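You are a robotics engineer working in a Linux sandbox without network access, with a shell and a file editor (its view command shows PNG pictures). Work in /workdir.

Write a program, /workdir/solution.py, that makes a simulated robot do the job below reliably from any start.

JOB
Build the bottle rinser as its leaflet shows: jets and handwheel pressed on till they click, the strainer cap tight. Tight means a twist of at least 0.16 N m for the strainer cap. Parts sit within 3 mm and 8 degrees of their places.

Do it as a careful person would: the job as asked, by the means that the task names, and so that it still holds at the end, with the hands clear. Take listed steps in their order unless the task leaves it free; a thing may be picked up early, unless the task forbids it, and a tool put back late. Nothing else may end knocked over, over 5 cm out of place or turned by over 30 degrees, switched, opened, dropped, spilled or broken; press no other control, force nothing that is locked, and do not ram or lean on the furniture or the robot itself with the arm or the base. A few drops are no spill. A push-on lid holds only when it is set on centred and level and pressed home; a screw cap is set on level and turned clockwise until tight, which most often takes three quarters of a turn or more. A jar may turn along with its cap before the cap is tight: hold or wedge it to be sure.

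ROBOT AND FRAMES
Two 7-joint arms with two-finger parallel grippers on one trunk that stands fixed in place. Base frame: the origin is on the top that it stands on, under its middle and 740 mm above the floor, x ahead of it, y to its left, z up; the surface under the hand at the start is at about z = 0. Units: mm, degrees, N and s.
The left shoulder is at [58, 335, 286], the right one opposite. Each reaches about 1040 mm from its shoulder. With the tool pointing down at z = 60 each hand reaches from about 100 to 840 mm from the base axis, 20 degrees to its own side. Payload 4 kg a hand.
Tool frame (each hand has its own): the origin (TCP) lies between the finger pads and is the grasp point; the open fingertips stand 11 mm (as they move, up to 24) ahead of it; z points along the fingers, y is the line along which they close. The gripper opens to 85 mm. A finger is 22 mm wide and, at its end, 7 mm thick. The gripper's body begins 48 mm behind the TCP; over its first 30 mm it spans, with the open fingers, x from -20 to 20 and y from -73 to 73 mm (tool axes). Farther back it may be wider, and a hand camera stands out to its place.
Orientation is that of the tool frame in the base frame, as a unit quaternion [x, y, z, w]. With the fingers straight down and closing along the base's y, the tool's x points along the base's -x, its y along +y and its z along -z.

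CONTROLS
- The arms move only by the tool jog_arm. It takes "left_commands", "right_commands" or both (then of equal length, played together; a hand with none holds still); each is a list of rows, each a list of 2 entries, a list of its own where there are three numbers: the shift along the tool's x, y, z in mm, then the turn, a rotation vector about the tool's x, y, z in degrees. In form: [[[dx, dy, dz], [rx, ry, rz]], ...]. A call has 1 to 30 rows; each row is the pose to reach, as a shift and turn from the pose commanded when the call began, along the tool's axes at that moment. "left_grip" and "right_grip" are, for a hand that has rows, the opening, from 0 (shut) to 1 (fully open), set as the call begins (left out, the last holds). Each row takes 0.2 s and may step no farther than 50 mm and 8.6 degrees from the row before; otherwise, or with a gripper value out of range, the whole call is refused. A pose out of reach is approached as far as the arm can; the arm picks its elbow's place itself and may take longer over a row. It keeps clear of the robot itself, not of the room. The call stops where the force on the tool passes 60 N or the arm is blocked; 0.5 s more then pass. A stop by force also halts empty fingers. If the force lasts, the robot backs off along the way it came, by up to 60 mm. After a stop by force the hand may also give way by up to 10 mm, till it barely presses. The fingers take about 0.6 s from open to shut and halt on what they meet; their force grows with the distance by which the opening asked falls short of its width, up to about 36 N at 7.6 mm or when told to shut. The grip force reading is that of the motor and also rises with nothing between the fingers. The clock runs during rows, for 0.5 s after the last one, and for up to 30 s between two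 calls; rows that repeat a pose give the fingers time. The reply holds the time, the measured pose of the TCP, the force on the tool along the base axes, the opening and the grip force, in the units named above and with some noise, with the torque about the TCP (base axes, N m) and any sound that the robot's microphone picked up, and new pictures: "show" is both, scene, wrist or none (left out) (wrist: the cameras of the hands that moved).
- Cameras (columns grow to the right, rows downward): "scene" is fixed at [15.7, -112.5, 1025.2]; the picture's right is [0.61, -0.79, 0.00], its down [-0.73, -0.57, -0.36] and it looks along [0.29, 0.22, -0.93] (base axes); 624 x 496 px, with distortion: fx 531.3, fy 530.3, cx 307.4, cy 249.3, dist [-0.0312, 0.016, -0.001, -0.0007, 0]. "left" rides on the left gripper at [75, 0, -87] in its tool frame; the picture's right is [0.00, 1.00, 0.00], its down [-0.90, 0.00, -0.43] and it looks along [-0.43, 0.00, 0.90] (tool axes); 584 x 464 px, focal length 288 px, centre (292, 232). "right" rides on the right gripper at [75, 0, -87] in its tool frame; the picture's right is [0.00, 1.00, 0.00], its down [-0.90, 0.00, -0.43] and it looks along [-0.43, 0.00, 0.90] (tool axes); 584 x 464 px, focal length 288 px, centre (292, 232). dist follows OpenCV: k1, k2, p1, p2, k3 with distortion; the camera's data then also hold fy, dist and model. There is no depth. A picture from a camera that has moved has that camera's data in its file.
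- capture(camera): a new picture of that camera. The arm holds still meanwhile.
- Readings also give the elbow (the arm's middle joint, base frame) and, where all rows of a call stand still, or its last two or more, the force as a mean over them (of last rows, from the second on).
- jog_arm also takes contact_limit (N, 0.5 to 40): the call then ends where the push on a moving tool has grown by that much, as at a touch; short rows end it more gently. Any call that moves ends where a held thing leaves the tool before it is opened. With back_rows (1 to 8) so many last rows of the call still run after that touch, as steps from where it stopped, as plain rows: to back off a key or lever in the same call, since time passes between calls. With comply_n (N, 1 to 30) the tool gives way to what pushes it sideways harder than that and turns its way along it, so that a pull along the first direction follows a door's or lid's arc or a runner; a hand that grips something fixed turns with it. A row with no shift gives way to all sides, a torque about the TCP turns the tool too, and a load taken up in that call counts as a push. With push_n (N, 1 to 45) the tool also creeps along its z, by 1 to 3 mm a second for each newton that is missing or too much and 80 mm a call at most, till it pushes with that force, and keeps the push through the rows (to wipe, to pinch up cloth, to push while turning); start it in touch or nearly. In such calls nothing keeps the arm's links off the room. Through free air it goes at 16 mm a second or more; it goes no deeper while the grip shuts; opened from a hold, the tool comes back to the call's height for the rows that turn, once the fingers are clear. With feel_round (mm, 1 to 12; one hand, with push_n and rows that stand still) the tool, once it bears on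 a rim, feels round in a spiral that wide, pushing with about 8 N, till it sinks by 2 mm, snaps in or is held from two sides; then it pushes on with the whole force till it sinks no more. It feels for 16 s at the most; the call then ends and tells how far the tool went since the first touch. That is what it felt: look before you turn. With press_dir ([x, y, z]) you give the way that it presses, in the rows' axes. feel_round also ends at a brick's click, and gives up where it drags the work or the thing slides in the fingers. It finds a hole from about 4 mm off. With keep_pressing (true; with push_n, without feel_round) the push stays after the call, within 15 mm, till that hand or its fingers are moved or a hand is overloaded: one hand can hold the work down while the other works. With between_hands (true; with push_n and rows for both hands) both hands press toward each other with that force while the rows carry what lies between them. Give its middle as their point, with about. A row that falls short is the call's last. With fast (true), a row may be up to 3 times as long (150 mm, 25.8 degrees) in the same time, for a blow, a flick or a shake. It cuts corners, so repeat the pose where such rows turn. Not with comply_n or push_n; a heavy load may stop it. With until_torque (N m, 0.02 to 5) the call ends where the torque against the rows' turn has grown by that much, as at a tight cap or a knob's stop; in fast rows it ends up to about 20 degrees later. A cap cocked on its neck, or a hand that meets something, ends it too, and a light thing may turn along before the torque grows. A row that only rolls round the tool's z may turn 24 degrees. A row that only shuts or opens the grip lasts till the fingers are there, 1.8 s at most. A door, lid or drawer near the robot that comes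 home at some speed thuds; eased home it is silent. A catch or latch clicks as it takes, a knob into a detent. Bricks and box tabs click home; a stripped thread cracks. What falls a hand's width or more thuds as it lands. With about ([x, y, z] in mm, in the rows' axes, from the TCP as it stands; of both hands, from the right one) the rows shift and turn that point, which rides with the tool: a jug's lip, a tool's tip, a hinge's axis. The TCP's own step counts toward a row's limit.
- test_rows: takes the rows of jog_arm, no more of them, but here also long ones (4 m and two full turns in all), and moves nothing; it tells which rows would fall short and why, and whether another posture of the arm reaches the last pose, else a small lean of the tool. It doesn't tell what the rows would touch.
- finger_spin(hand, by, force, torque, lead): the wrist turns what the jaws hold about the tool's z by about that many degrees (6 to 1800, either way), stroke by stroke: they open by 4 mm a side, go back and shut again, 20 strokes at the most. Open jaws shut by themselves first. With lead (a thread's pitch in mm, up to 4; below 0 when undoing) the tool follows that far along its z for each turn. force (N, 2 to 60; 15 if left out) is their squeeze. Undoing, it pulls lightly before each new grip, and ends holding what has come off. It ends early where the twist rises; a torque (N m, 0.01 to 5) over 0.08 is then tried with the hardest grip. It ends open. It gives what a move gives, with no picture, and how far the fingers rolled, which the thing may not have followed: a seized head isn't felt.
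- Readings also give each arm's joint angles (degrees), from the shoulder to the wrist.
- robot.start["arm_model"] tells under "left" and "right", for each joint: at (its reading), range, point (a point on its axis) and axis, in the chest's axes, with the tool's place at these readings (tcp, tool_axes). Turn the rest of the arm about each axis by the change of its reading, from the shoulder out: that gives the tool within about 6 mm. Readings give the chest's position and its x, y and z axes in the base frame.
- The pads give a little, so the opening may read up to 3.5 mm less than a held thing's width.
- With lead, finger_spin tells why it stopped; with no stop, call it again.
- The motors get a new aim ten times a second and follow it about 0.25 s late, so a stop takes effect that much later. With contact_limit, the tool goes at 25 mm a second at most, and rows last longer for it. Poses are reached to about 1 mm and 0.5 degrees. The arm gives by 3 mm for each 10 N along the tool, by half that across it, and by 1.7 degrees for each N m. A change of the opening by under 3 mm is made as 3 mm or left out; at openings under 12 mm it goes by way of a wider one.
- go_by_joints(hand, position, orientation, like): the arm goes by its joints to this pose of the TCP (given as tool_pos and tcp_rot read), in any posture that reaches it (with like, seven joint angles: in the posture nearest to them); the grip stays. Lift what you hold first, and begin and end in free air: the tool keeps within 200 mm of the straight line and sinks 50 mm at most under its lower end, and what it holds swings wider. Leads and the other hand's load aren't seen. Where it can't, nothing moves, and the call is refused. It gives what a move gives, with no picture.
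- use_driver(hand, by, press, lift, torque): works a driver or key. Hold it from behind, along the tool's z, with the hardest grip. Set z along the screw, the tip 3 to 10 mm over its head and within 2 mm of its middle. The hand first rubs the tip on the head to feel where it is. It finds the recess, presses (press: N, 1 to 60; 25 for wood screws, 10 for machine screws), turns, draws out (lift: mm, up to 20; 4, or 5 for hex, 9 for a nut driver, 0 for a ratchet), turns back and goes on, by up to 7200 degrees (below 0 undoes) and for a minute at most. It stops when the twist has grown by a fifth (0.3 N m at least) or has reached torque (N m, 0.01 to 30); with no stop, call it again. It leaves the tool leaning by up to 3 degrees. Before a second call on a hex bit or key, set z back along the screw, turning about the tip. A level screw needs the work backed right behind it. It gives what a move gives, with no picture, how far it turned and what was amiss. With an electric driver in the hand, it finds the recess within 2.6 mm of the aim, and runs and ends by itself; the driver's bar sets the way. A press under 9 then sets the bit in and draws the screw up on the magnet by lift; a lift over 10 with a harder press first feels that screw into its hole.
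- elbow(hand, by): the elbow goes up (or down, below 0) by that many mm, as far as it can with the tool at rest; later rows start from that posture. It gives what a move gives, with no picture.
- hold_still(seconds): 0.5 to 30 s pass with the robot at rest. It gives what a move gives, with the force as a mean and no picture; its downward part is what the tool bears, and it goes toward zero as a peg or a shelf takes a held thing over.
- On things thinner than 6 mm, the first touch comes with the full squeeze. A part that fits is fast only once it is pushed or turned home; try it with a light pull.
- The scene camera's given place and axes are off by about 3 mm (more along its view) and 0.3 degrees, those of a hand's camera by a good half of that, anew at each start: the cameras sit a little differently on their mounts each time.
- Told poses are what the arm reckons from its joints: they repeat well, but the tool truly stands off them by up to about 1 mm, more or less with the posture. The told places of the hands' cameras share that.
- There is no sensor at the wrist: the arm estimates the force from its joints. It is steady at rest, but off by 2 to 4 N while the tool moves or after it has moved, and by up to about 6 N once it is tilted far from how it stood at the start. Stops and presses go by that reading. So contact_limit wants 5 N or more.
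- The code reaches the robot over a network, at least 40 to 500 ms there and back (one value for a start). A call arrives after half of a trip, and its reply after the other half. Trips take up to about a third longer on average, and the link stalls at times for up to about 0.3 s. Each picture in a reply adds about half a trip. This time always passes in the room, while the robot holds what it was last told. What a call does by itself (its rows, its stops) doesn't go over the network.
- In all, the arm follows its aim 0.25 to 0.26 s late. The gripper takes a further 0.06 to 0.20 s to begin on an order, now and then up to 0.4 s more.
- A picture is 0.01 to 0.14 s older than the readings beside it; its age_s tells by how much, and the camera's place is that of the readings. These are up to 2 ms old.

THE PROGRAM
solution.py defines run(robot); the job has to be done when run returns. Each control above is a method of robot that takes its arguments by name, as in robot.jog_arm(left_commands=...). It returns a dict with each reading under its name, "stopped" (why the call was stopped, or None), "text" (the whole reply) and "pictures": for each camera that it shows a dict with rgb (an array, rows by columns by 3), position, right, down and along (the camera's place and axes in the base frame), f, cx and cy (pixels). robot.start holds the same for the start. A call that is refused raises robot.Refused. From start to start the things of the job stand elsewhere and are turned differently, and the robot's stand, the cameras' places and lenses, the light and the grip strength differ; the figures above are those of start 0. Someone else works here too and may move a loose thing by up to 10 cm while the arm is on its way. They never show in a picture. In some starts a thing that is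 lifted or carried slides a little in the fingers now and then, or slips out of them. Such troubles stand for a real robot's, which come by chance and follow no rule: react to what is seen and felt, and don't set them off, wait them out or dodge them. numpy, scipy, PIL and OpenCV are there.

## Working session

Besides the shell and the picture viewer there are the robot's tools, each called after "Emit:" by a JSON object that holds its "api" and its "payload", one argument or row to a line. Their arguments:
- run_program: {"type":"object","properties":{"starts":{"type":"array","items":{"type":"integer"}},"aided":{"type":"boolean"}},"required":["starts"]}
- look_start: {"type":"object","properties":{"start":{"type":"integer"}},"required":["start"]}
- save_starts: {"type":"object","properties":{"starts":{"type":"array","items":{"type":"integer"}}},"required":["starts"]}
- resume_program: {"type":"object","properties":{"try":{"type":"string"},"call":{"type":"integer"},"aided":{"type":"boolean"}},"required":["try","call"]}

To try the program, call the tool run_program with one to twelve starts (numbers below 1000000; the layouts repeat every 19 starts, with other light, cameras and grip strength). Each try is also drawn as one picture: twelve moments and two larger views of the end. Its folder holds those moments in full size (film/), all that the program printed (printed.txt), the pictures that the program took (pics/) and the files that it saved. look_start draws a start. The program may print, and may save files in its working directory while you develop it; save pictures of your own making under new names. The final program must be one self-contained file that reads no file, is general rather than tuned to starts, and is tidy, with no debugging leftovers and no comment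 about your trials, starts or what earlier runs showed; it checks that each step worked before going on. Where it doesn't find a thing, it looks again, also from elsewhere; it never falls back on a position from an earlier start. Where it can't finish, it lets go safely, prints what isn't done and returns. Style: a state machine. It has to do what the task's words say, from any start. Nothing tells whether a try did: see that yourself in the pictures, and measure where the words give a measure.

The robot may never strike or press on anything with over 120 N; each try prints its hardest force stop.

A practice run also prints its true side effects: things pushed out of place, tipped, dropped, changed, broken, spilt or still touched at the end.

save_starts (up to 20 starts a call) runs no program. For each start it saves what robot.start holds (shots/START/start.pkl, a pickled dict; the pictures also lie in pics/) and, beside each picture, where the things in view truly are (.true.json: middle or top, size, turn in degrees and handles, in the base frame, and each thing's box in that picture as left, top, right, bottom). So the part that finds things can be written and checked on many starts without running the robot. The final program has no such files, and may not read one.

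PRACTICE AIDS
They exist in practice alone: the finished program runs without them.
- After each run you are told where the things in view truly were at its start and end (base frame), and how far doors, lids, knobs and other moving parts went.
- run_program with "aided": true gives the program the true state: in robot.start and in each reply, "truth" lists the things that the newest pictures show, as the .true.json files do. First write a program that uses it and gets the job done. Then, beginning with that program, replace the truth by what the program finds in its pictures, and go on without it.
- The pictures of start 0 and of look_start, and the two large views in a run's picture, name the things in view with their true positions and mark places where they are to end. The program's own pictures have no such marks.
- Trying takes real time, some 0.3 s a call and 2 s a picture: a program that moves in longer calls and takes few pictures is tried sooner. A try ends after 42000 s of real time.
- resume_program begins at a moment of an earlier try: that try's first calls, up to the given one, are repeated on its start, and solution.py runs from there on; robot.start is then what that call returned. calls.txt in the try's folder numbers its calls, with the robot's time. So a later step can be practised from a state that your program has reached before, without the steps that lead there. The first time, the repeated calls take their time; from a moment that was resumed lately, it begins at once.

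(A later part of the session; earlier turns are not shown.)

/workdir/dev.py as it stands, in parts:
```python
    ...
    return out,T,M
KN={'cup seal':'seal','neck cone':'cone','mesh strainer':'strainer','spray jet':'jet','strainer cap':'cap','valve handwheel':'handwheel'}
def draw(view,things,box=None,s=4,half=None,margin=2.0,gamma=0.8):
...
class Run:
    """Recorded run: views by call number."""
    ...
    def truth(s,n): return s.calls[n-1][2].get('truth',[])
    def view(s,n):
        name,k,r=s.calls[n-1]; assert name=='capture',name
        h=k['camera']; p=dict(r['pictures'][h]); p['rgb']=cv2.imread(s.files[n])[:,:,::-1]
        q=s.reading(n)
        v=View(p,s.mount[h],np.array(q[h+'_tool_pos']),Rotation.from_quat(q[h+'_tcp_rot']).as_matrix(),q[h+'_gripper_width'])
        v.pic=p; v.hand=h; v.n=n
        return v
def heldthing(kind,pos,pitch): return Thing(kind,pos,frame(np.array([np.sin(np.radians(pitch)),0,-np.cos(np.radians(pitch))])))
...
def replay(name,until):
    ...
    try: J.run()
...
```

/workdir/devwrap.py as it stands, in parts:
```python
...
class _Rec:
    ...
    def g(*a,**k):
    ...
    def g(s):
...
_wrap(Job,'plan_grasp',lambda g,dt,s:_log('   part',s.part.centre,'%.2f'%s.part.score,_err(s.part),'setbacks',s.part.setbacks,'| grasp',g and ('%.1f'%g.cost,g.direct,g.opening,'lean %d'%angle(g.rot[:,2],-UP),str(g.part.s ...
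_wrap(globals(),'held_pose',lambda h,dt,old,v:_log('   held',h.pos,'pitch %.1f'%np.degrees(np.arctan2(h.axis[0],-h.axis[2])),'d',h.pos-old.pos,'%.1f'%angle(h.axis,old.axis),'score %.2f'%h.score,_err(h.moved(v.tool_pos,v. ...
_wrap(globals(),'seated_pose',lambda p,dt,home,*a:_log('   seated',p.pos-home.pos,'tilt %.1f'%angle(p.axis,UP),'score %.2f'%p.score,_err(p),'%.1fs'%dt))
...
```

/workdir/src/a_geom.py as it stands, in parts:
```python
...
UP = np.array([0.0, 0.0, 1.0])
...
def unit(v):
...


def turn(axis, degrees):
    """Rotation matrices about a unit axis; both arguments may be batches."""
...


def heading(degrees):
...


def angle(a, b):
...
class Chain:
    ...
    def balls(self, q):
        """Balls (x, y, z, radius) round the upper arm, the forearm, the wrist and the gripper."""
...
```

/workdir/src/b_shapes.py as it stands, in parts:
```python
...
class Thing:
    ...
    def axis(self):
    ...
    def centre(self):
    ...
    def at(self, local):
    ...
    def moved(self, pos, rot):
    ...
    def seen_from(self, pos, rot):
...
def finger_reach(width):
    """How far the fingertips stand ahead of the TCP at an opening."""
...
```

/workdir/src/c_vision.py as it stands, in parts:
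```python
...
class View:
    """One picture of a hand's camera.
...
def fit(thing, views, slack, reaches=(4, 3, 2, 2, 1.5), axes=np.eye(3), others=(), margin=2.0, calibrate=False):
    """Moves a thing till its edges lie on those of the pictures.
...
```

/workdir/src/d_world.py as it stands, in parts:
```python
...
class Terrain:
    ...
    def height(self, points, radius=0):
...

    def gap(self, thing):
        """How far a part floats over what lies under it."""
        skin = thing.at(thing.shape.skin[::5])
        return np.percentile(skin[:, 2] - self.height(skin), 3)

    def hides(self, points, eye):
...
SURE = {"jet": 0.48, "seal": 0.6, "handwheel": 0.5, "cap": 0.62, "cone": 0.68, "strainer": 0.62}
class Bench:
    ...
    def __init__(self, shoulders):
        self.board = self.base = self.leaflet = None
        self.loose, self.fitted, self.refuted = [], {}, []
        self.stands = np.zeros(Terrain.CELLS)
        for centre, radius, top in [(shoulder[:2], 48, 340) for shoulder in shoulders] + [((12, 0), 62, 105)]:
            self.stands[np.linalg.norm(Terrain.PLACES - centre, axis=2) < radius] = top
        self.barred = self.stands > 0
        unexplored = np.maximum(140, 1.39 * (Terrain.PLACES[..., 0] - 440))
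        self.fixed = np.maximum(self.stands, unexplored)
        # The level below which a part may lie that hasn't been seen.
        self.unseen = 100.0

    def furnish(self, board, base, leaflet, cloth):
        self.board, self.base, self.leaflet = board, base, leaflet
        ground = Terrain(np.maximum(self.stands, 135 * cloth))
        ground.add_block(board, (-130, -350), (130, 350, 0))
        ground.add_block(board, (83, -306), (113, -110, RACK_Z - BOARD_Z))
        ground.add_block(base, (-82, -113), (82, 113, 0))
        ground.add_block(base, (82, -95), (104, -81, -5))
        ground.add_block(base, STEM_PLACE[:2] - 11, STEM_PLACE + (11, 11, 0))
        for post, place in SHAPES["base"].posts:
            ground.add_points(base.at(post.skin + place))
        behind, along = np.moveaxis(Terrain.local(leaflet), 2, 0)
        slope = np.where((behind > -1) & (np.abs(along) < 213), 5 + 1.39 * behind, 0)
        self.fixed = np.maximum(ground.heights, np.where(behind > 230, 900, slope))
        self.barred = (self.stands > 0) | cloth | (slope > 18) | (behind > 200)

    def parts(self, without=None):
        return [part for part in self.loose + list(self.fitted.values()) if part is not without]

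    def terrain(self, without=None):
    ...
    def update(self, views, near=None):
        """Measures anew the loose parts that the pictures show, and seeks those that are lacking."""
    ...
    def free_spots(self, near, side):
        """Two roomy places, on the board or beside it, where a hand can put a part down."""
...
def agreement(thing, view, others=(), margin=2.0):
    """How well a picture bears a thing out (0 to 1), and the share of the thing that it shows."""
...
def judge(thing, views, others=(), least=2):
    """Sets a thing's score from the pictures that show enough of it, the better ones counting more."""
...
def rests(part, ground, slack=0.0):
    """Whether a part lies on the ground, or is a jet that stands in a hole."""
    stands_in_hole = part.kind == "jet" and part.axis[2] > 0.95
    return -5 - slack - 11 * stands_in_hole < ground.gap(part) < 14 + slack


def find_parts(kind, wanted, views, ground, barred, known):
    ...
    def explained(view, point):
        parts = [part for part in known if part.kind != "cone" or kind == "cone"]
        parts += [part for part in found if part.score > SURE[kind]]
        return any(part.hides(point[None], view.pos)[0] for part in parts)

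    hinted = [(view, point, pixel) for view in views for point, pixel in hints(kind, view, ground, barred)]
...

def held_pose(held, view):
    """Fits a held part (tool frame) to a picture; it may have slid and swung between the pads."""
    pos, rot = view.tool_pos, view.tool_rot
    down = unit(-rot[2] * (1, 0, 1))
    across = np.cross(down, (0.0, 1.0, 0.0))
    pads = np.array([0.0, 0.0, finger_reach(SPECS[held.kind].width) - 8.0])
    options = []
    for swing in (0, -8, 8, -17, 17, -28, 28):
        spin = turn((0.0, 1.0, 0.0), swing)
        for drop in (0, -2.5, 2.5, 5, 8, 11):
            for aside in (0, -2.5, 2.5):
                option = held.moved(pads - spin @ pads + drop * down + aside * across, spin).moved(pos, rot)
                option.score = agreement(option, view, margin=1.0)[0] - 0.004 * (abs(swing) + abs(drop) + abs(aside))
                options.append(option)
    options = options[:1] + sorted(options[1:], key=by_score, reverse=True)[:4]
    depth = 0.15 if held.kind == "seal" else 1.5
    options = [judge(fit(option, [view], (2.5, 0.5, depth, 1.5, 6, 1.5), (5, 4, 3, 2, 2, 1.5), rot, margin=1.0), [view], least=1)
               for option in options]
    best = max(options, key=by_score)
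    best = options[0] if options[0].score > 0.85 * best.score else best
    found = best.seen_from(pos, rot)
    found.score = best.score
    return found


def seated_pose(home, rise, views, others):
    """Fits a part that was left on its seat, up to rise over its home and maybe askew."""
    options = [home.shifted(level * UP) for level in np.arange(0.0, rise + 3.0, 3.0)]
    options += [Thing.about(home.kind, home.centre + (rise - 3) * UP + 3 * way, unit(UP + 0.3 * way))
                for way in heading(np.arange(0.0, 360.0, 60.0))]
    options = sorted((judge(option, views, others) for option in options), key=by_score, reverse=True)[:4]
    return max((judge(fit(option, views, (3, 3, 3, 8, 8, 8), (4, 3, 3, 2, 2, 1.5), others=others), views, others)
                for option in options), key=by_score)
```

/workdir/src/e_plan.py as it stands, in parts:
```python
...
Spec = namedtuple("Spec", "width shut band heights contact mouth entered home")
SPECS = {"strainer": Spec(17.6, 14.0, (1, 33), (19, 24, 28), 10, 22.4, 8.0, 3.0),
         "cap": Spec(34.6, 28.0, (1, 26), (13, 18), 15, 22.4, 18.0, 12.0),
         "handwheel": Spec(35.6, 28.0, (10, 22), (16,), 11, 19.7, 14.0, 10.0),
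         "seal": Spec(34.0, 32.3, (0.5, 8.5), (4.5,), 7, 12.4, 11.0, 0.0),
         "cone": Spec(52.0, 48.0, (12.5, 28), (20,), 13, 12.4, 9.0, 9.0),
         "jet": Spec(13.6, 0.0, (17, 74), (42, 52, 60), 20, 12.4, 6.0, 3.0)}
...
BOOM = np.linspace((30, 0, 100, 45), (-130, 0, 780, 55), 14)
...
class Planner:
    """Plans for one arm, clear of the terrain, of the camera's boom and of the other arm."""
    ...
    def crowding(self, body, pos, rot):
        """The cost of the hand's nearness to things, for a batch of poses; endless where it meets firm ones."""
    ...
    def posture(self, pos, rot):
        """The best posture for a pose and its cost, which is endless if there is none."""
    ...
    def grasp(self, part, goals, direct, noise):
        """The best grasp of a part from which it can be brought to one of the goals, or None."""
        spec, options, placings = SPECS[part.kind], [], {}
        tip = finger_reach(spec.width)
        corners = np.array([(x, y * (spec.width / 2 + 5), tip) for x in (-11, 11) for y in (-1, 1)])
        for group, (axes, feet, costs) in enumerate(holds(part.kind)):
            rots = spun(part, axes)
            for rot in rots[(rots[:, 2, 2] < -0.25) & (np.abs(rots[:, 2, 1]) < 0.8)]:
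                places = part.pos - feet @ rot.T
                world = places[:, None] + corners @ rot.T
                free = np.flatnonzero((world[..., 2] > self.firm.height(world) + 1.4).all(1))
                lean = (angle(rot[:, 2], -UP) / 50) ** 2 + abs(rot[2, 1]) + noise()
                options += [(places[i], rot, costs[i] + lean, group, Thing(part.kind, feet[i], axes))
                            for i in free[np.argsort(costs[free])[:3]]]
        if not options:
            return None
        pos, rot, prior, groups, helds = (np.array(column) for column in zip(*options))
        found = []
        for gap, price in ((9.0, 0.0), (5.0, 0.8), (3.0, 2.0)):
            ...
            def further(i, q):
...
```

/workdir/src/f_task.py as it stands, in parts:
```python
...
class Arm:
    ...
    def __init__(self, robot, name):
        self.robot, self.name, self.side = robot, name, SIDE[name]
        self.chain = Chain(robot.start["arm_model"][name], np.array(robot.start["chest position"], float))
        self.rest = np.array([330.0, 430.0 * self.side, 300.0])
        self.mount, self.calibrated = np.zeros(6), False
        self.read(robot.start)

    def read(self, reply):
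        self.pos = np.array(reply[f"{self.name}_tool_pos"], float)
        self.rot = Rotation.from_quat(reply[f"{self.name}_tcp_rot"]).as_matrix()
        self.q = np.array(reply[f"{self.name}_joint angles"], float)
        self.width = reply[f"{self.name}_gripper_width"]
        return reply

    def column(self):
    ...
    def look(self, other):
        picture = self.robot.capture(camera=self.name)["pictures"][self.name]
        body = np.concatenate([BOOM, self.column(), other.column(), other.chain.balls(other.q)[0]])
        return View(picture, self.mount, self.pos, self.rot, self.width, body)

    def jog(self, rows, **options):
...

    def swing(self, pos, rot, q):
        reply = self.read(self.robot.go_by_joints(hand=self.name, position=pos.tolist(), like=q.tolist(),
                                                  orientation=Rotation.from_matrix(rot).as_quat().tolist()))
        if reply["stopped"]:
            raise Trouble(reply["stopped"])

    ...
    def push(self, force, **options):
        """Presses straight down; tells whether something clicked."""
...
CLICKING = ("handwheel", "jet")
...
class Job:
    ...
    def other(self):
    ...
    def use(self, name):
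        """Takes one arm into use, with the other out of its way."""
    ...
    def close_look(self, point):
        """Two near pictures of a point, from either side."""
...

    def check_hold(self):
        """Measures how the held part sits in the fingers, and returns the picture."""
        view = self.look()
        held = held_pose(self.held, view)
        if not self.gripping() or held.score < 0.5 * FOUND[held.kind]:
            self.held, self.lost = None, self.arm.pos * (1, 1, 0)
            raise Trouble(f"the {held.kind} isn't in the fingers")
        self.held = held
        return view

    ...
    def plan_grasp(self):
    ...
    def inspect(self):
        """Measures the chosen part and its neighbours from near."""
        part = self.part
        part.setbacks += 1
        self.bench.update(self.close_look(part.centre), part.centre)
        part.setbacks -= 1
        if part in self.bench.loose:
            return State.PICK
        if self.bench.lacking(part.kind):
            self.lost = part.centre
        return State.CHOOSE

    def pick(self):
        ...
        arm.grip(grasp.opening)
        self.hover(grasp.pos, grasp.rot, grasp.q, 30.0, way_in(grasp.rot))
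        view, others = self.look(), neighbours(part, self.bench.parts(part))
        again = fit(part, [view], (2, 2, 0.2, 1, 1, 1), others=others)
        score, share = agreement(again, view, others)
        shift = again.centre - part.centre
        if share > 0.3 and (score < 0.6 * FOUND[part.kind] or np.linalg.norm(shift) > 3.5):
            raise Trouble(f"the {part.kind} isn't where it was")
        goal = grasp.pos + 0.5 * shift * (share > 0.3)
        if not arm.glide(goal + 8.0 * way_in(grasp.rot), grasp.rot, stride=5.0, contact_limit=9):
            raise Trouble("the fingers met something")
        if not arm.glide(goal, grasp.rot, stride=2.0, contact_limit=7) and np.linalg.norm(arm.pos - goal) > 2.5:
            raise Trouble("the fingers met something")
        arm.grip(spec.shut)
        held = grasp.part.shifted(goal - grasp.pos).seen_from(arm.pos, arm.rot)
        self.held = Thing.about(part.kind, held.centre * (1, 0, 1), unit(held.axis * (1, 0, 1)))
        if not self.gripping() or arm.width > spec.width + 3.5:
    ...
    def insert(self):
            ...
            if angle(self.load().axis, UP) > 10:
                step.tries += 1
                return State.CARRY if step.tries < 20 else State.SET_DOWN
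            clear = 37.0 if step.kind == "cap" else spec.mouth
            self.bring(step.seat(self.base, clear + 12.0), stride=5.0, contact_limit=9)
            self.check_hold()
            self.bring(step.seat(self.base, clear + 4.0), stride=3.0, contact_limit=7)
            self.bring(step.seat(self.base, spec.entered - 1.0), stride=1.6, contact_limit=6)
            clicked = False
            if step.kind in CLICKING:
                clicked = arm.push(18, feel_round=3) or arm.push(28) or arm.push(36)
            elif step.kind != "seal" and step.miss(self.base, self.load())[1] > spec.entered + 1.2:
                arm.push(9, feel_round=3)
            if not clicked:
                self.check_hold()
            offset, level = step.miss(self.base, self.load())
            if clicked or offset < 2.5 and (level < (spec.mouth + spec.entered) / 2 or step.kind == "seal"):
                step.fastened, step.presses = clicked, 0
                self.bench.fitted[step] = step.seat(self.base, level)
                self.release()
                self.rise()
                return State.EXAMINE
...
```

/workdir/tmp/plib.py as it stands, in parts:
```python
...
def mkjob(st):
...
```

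```bash
cd /workdir && python3 - <<'E'
p='src/d_world.py'; s=open(p).read()
a=s.index('def held_pose'); b=s.index('def seated_pose')
s=s[:a]+'''def held_pose(held, view):
    """Fits a held part (tool frame) to a picture; it may have slid and swung between the pads.

    One picture tells little of depth, so slides are taken to go downward. Of a squat part it tells little of a swing.
    """
    pos, rot = view.tool_pos, view.tool_rot
    down = unit(-rot[2] * (1, 0, 1))
    ways = np.stack([np.cross((0.0, 1.0, 0.0), down), (0.0, 1.0, 0.0), down], 1)
    pads = np.array([0.0, 0.0, finger_reach(SPECS[held.kind].width) - 8.0])
    squat = held.kind in ("cap", "handwheel", "seal")

    def fitted(guess, depth, swing):
        slack = (2.0, 0.5, depth, 0.7, swing, 0.7)
        return judge(fit(guess, [view], slack, (5, 4, 3, 2, 2, 1.5), rot @ ways, margin=1.0), [view], least=1)

    def sought(swings):
        guesses = [held.moved(pads - spin @ pads + ways @ (aside, 0, drop), spin).moved(pos, rot)
                   for spin in turn((0.0, 1.0, 0.0), swings) for drop in (0, -3, 3, 6, 9, 12) for aside in (0, -2.5, 2.5)]
        guesses.sort(key=lambda guess: -agreement(guess, view, margin=1.0)[0])
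        return max((fitted(guess, 1.0, 0.3 if len(swings) == 1 else 3.0) for guess in guesses[:4]), key=by_score)

    best = fitted(held.moved(pos, rot), 0.15, 0.2 if squat else 2.0)
    for swings, gain in ((np.zeros(1), 1.15), (np.arange(-30.0, 31.0, 6.0), 1.6 if squat else 1.15)):
        if best.score < 0.8 * max(held.score, SURE[held.kind]):
            best = max(best, sought(swings), key=lambda option: option.score * (gain if option is best else 1.0))
    found = best.seen_from(pos, rot)
    found.score = best.score
    return found


'''+s[b:]
s=s.replace('''    def gap(self, thing):
        """How far a part floats over what lies under it."""
        skin = thing.at(thing.shape.skin[::5])
        return np.percentile(skin[:, 2] - self.height(skin), 3)
''','''    def gaps(self, thing):
        """The least and the most that a part may float over what lies under it, if it is placed to within 4 mm."""
        skin = thing.at(thing.shape.skin[::9])
        under = self.height(skin + 4.0 * heading(np.arange(0.0, 360.0, 60.0))[:, None])
        gaps = np.percentile(skin[:, 2] - under, 3, axis=1)
        return gaps.min(), gaps.max()
''')
s=s.replace('''    return -5 - slack - 11 * stands_in_hole < ground.gap(part) < 14 + slack
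''','''    least, most = ground.gaps(part)
    return most > -5 - slack - 11 * stands_in_hole and least < 12 + slack
''')
s=s.replace('''        return any(part.hides(point[None], view.pos)[0] for part in parts)
''','''        return any(part.hides((point + (point - view.pos) * (part.kind == kind))[None], view.pos)[0] for part in parts)
''')
s=s.replace('''        self.board = self.base = self.leaflet = None
''','''        self.board = self.base = self.leaflet = self.cloth = None
''')
s=s.replace("        self.board, self.base, self.leaflet = board, base, leaflet\n","        self.board, self.base, self.leaflet, self.cloth = board, base, leaflet, cloth\n")
s=s.replace('''    def parts(self, without=None):
''','''    def refit_edges(self, views):
        """Places the board and the leaflet as near pictures show them, since an arm errs a little with its posture."""
        board, leaflet = (fit(thing, views, (1.5, 1.5, 0.05, 0.01, 0.01, 0.3), (5, 4, 3, 2), others=self.parts())
                          for thing in (self.board, self.leaflet))
        self.furnish(board, self.base, leaflet, self.cloth)

    def parts(self, without=None):
''')
open(p,'w').write(s)

p='src/e_plan.py'; s=open(p).read()
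s=s.replace("self.firm.height(world) + 1.4).all(1))","self.firm.height(world) + 0.4).all(1))")
s=s.replace('"cap": Spec(34.6, 28.0, (1, 26), (13, 18), 15, 22.4, 18.0, 12.0)','"cap": Spec(34.6, 28.0, (1, 26), (13, 18), 15, 22.4, 19.0, 12.5)')
open(p,'w').write(s)

p='src/f_task.py'; s=open(p).read()
s=s.replace('''        self.mount, self.calibrated = np.zeros(6), False
''','''        self.mount, self.calibrated = np.zeros(6), False
        self.camera_poses, self.bias = [], np.zeros(3)
''')
s=s.replace('''        self.pos = np.array(reply[f"{self.name}_tool_pos"], float)
''','''        self.pos = reply[f"{self.name}_tool_pos"] + self.bias
''')
s=s.replace('''        picture = self.robot.capture(camera=self.name)["pictures"][self.name]
        body = np.concatenate([BOOM, self.column(), other.column(), other.chain.balls(other.q)[0]])
        return View(picture, self.mount, self.pos, self.rot, self.width, body)
''','''        """Takes a picture. The tool's pose is then reckoned from the camera's, so that the two agree exactly."""
        picture = self.robot.capture(camera=self.name)["pictures"][self.name]
        axes = np.stack([picture[key] for key in ("right", "down", "along")], 1)
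        told = self.pos - self.bias
        self.camera_poses.append(self.rot.T @ np.column_stack([axes, picture["position"] - told]))
        camera = np.mean(self.camera_poses, 0)
        rot = Rotation.from_matrix(axes @ camera[:, :3].T).as_matrix()
        self.pos = picture["position"] - rot @ camera[:, 3]
        self.bias = self.pos - told
        body = np.concatenate([BOOM, self.column(), other.column(), other.chain.balls(other.q)[0]])
        return View(picture, self.mount, self.pos, rot, self.width, body)
''')
s=s.replace('''    def swing(self, pos, rot, q):
''','''    def swing(self, pos, rot, q):
        self.bias = np.zeros(3)
''')
s=s.replace('''        self.bench.update(self.close_look(part.centre), part.centre)
''','''        views = self.close_look(part.centre)
        self.bench.refit_edges(views)
        self.bench.update(views, part.centre)
''')
s=s.replace("goal = grasp.pos + 0.5 * shift * (share > 0.3)","goal = grasp.pos + 0.7 * shift * (share > 0.3)")
s=s.replace("[1] > spec.entered + 1.2:","[1] > spec.entered + 1.5:")
open(p,'w').write(s)

p='dev.py'; s=open(p).read()
s=s.replace("""        v=View(p,s.mount[h],np.array(q[h+'_tool_pos']),Rotation.from_quat(q[h+'_tcp_rot']).as_matrix(),q[h+'_gripper_width'])
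""","""        C=np.stack([p[k] for k in('right','down','along')],1); rot=Rotation.from_matrix(C@np.array([[0,-0.9028,-0.43],[1,0,0],[0,-0.43,0.9028]]).T).as_matrix()
        v=View(p,s.mount[h],p['position']-rot@(75.05,0.2,-87.7),rot,q[h+'_gripper_width'])
""")
open(p,'w').write(s)
E
cat > tmp/h6.py <<'E'
from dev import *
R=Run('011')
def err(th,n):
    tt=[t for t in R.truth(n) if KN.get(t['name'])==th.kind]; t=min(tt,key=lambda t:np.linalg.norm(th.centre-t['centre']))
    return th.centre-t['centre'],round(angle(th.axis,UP)),t['tilt']
for k,pos,pitch,ns in (('strainer',(3.9,0,48.1),-9.5,(65,67,69,72)),('cap',(-.3,0,33.9),0,(91,94,96,100)),('handwheel',(-2.2,0,33.3),10,(132,135,137,143,145,153,163)),('seal',(-8.8,0,25.9),20,(294,297,300,302,305)),('seal',(0,0,25.4),0,(337,340,342,344)),('seal',(-10.7,0,26.2),40,(380,383,385))):
    h=heldthing(k,pos,pitch)
    for n in ns:
        v=R.view(n); t0=time.time(); h=held_pose(h,v)
        print(n,k,h.pos,'%.1f %.2f'%(np.degrees(np.arctan2(h.axis[0],-h.axis[2])),h.score),*err(h.moved(v.tool_pos,v.tool_rot),n),'%.2fs'%(time.time()-t0))
t0=time.time(); J,R=replay('011',52); print(time.time()-t0)
print([(p.kind[:4],p.centre.round().astype(int).tolist(),round(p.score,2)) for p in J.bench.loose])
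E
python3 - < tmp/h6.py
```

```text
65 strainer [ 3.89  0.06 48.09] -9.6 0.89 [ 0.12  0.31 -0.53] 0 0 0.04s
67 strainer [ 3.83  0.06 48.1 ] -9.5 0.74 [ 0.39  0.92 -0.44] 0 0 0.03s
69 strainer [ 4.28  0.05 48.01] -10.3 0.73 [ 0.23  0.23 -0.24] 1 0 0.03s
72 strainer [-5.5   0.18 51.57] 1.7 0.59 [-6.15  3.38 -2.15] 12 0 0.24s
91 cap [-1.01 -0.03 33.86] 0.0 0.71 [-0.21  0.12 -0.25] 0 0 0.03s
94 cap [-0.94 -0.01 33.83] 0.0 0.70 [-0.46  0.11  0.22] 1 1 0.03s
96 cap [-0.96 -0.02 33.79] 0.1 0.65 [-0.5  -0.02 -0.33] 1 1 0.03s
100 cap [-1.14  0.14 33.79] 0.1 0.56 [-0.78  0.01 -0.92] 1 0 0.04s
132 handwheel [-1.79  0.31 33.39] 10.0 0.45 [ 0.72 -0.23 -0.53] 0 0 0.03s
135 handwheel [-1.61  0.27 33.53] 10.0 0.50 [ 0.29 -0.51 -0.56] 29 29 0.03s
137 handwheel [-1.61  0.29 33.55] 10.0 0.51 [ 0.24 -0.1  -0.57] 32 32 0.03s
143 handwheel [-1.97 -0.11 33.17] 10.0 0.56 [ 0.89  0.13 -3.97] 36 32 0.02s
145 handwheel [-1.95 -0.11 33.19] 10.0 0.57 [ 0.86 -0.49 -4.64] 35 31 0.03s
153 handwheel [ 0.37 -0.2  29.99] 10.0 0.51 [ 0.6   0.04 -4.21] 36 30 0.06s
163 handwheel [-5.58 -0.42 24.2 ] 39.6 0.58 [ -1.23   1.83 -11.5 ] 7 30 0.21s
294 seal [-7.37  0.49 26.42] 20.0 0.91 [1.31 0.65 0.41] 0 0 0.03s
297 seal [-7.06  0.74 26.59] 20.0 0.84 [ 2.06 -1.59 -0.18] 6 6 0.03s
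300 seal [-7.38  0.69 26.38] 20.0 0.89 [ 1.18 -1.01  0.29] 16 16 0.02s
302 seal [-7.36  0.5  26.4 ] 20.0 0.91 [ 0.66 -0.77  0.39] 13 13 0.02s
305 seal [-7.45  0.27 26.35] 20.0 0.92 [ 1.59 -0.55 -0.09] 11 10 0.03s
337 seal [-1.06  0.02 25.39] 0.0 0.76 [-0.36  0.73 -0.84] 0 0 0.03s
340 seal [-0.81  0.02 25.41] -0.0 0.66 [-0.35  0.05 -0.87] 0 1 0.02s
342 seal [-0.79 -0.15 25.44] -0.0 0.72 [ 0.33  0.56 -0.84] 23 22 0.03s
344 seal [-0.65 -0.08 25.52] -0.1 0.72 [ 0.69 -0.14 -0.39] 24 24 0.02s
380 seal [-9.57  0.58 27.13] 40.0 0.93 [ 1.82 -0.68  0.17] 1 0 0.03s
383 seal [-9.55  0.81 27.17] 40.0 0.93 [ 1.23 -0.14  0.04] 6 6 0.03s
385 seal [-9.55  0.8  27.18] 40.0 0.94 [ 0.73 -0.03  0.56] 8 8 0.02s
34.9255952835083
[('jet', [445, -182, 58], 0.73), ('jet', [395, -312, 22], 0.63), ('jet', [342, -308, 22], 0.61), ('jet', [518, 28, 10], 0.48), ('seal', [253, 340, 16], 0.94), ('seal', [336, 366, 4], 0.93), ('seal', [358, -162, 16], 0.93), ('seal', [146, 292, 4], 0.87), ('hand', [237, -160, 23], 0.74), ('cap', [399, -231, 26], 0.88), ('cone', [443, 307, 27], 0.91), ('cone', [202, 166, 19], 0.82), ('cone', [442, 184, 27], 0.8), ('cone', [348, 172, 26], 0.7), ('stra', [299, -308, 29], 0.82)]
```

```bash
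cd /workdir && python3 - <<'E'
p='src/d_world.py'; s=open(p).read()
a=s.index('def held_pose'); b=s.index('def seated_pose')
t=s[a:b]
t=t.replace("def held_pose(held, view):","def held_pose(held, view, others, give):")
t=t.replace('''Of a squat part it tells little of a swing.
''','''Of a squat part it tells little of a swing.
    give is how far the part may be expected to have been pushed up between the pads.
''')
t=t.replace("rot @ ways, margin=1.0), [view], least=1)","rot @ ways, others, 1.0), [view], others, least=1)")
t=t.replace("for drop in (0, -3, 3, 6, 9, 12)","for drop in range(-6, 13, 3)")
t=t.replace("agreement(guess, view, margin=1.0)","agreement(guess, view, others, 1.0)")
t=t.replace("fitted(held.moved(pos, rot), 0.15,","fitted(held.moved(pos, rot), 0.15 + give,")
s=s[:a]+t+s[b:]
open(p,'w').write(s)
p='src/f_task.py'; s=open(p).read()
s=s.replace('''    def check_hold(self):
''','''    def check_hold(self, give=0.0):
''')
s=s.replace("held = held_pose(self.held, view)","held = held_pose(self.held, view, [self.bench.terrain()], give)")
s=s.replace('''            clicked = False
            if step.kind in CLICKING:
                clicked = arm.push(18, feel_round=3) or arm.push(28) or arm.push(36)
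''','''            clicked = False
            if step.kind in CLICKING:
                clicked = arm.push(18, feel_round=3) or arm.push(30)
''')
s=s.replace('''            if not clicked:
                self.check_hold()
''','''            if not clicked:
                self.check_hold(1.5 * (step.kind in CLICKING))
''')
open(p,'w').write(s)
E
sed -i "s/lambda h,dt,old,v:/lambda h,dt,old,v,*a:/" devwrap.py
cat > tmp/p3.py <<'E'
exec(open('tmp/plib.py').read())
J=mkjob(7)
for c in ((453,-36,11),(459,94,11)):
    J.part=min(J.bench.loose,key=lambda p:np.linalg.norm(p.centre-c)); part=J.part; J.step=J.steps[-1]
    J.use('left' if c[1]>0 else 'right'); g=J.plan_grasp()
    print(g and (g.cost,g.direct,g.opening,g.rot[:,2],g.part.seen_from(g.pos,g.rot).pos))
E
python3 - < tmp/p3.py; ./mk
```

```text
None
None
1910 solution.py
```

```bash
cd /workdir && cat > tmp/p3.py <<'E'
exec(open('tmp/plib.py').read())
J=mkjob(7)
oc=Planner.choose
def ch(s,pos,rot,prior,body,further=None):
    r=oc(s,pos,rot,prior,body,further)
    if len(pos)>1500 or depth[0]<0:
        c=np.concatenate([s.crowding(body,pos[i:i+100],rot[i:i+100]) for i in range(0,len(pos),100)])
        ok=np.flatnonzero(c<np.inf); ok=ok[np.argsort((c+prior)[ok])]
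        print('n',len(pos),'free',len(ok),'best',r and r.cost)
        for i in ok[:5]:
            q,st=s.posture(pos[i],rot[i]); print('   ',rot[i][:,2],'%.1f %.1f'%(prior[i],c[i]),st,q is not None and further(i,q))
    return r
depth=[0]
Planner.choose=ch
for c in ((453,-36,11),):
    J.part=min(J.bench.loose,key=lambda p:np.linalg.norm(p.centre-c)); part=J.part; J.step=J.steps[-1]
    J.use('left' if c[1]>0 else 'right'); print(J.bench.free_spots(J.arm.pos,-1)); g=J.plan_grasp()
E
python3 - < tmp/p3.py
```

```text
[array([ 470., -364.,    0.]), array([ 400., -378.,    0.])]
```

```bash
cd /workdir; wc -l src/*.py; cat tmp/p3.py; cat tmp/plib.py
```

```text
  154 src/a_geom.py
  227 src/b_shapes.py
  179 src/c_vision.py
  485 src/d_world.py
  262 src/e_plan.py
  536 src/f_task.py
 1843 total
exec(open('tmp/plib.py').read())
J=mkjob(7)
oc=Planner.choose
def ch(s,pos,rot,prior,body,further=None):
    r=oc(s,pos,rot,prior,body,further)
    if len(pos)>1500 or depth[0]<0:
        c=np.concatenate([s.crowding(body,pos[i:i+100],rot[i:i+100]) for i in range(0,len(pos),100)])
        ok=np.flatnonzero(c<np.inf); ok=ok[np.argsort((c+prior)[ok])]
        print('n',len(pos),'free',len(ok),'best',r and r.cost)
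        for i in ok[:5]:
            q,st=s.posture(pos[i],rot[i]); print('   ',rot[i][:,2],'%.1f %.1f'%(prior[i],c[i]),st,q is not None and further(i,q))
    return r
depth=[0]
Planner.choose=ch
for c in ((453,-36,11),):
    J.part=min(J.bench.loose,key=lambda p:np.linalg.norm(p.centre-c)); part=J.part; J.step=J.steps[-1]
    J.use('left' if c[1]>0 else 'right'); print(J.bench.free_spots(J.arm.pos,-1)); g=J.plan_grasp()
from dev import *
class R:
    class Refused(Exception): pass
def teleport(arm,pos,rot,q):
    if q is not None: arm.pos,arm.rot,arm.q=pos,rot,q
nlegs=[0]
def mkjob(st):
    r=R(); r.start=pickle.load(open(f'shots/{st}/start.pkl','rb')); J=Job(r)
    for a in J.arms.values():
        a.swing=lambda pos,rot,q,a=a:(teleport(a,pos,rot,q),nlegs.__setitem__(0,nlegs[0]+1))
        a.look=lambda o:None
    f,cloth=pickle.load(open(f'tmp/furn{st}.pkl','rb'))
    f=[Thing(*t) for t in f]; f[1].pos[2]=38
    J.bench.furnish(*f,cloth); J.base=J.bench.base; J.bench.unseen=42
    J.bench.loose=[Thing(*p) for p in pickle.load(open(f'tmp/bench{st}.pkl','rb'))]
    return J
```

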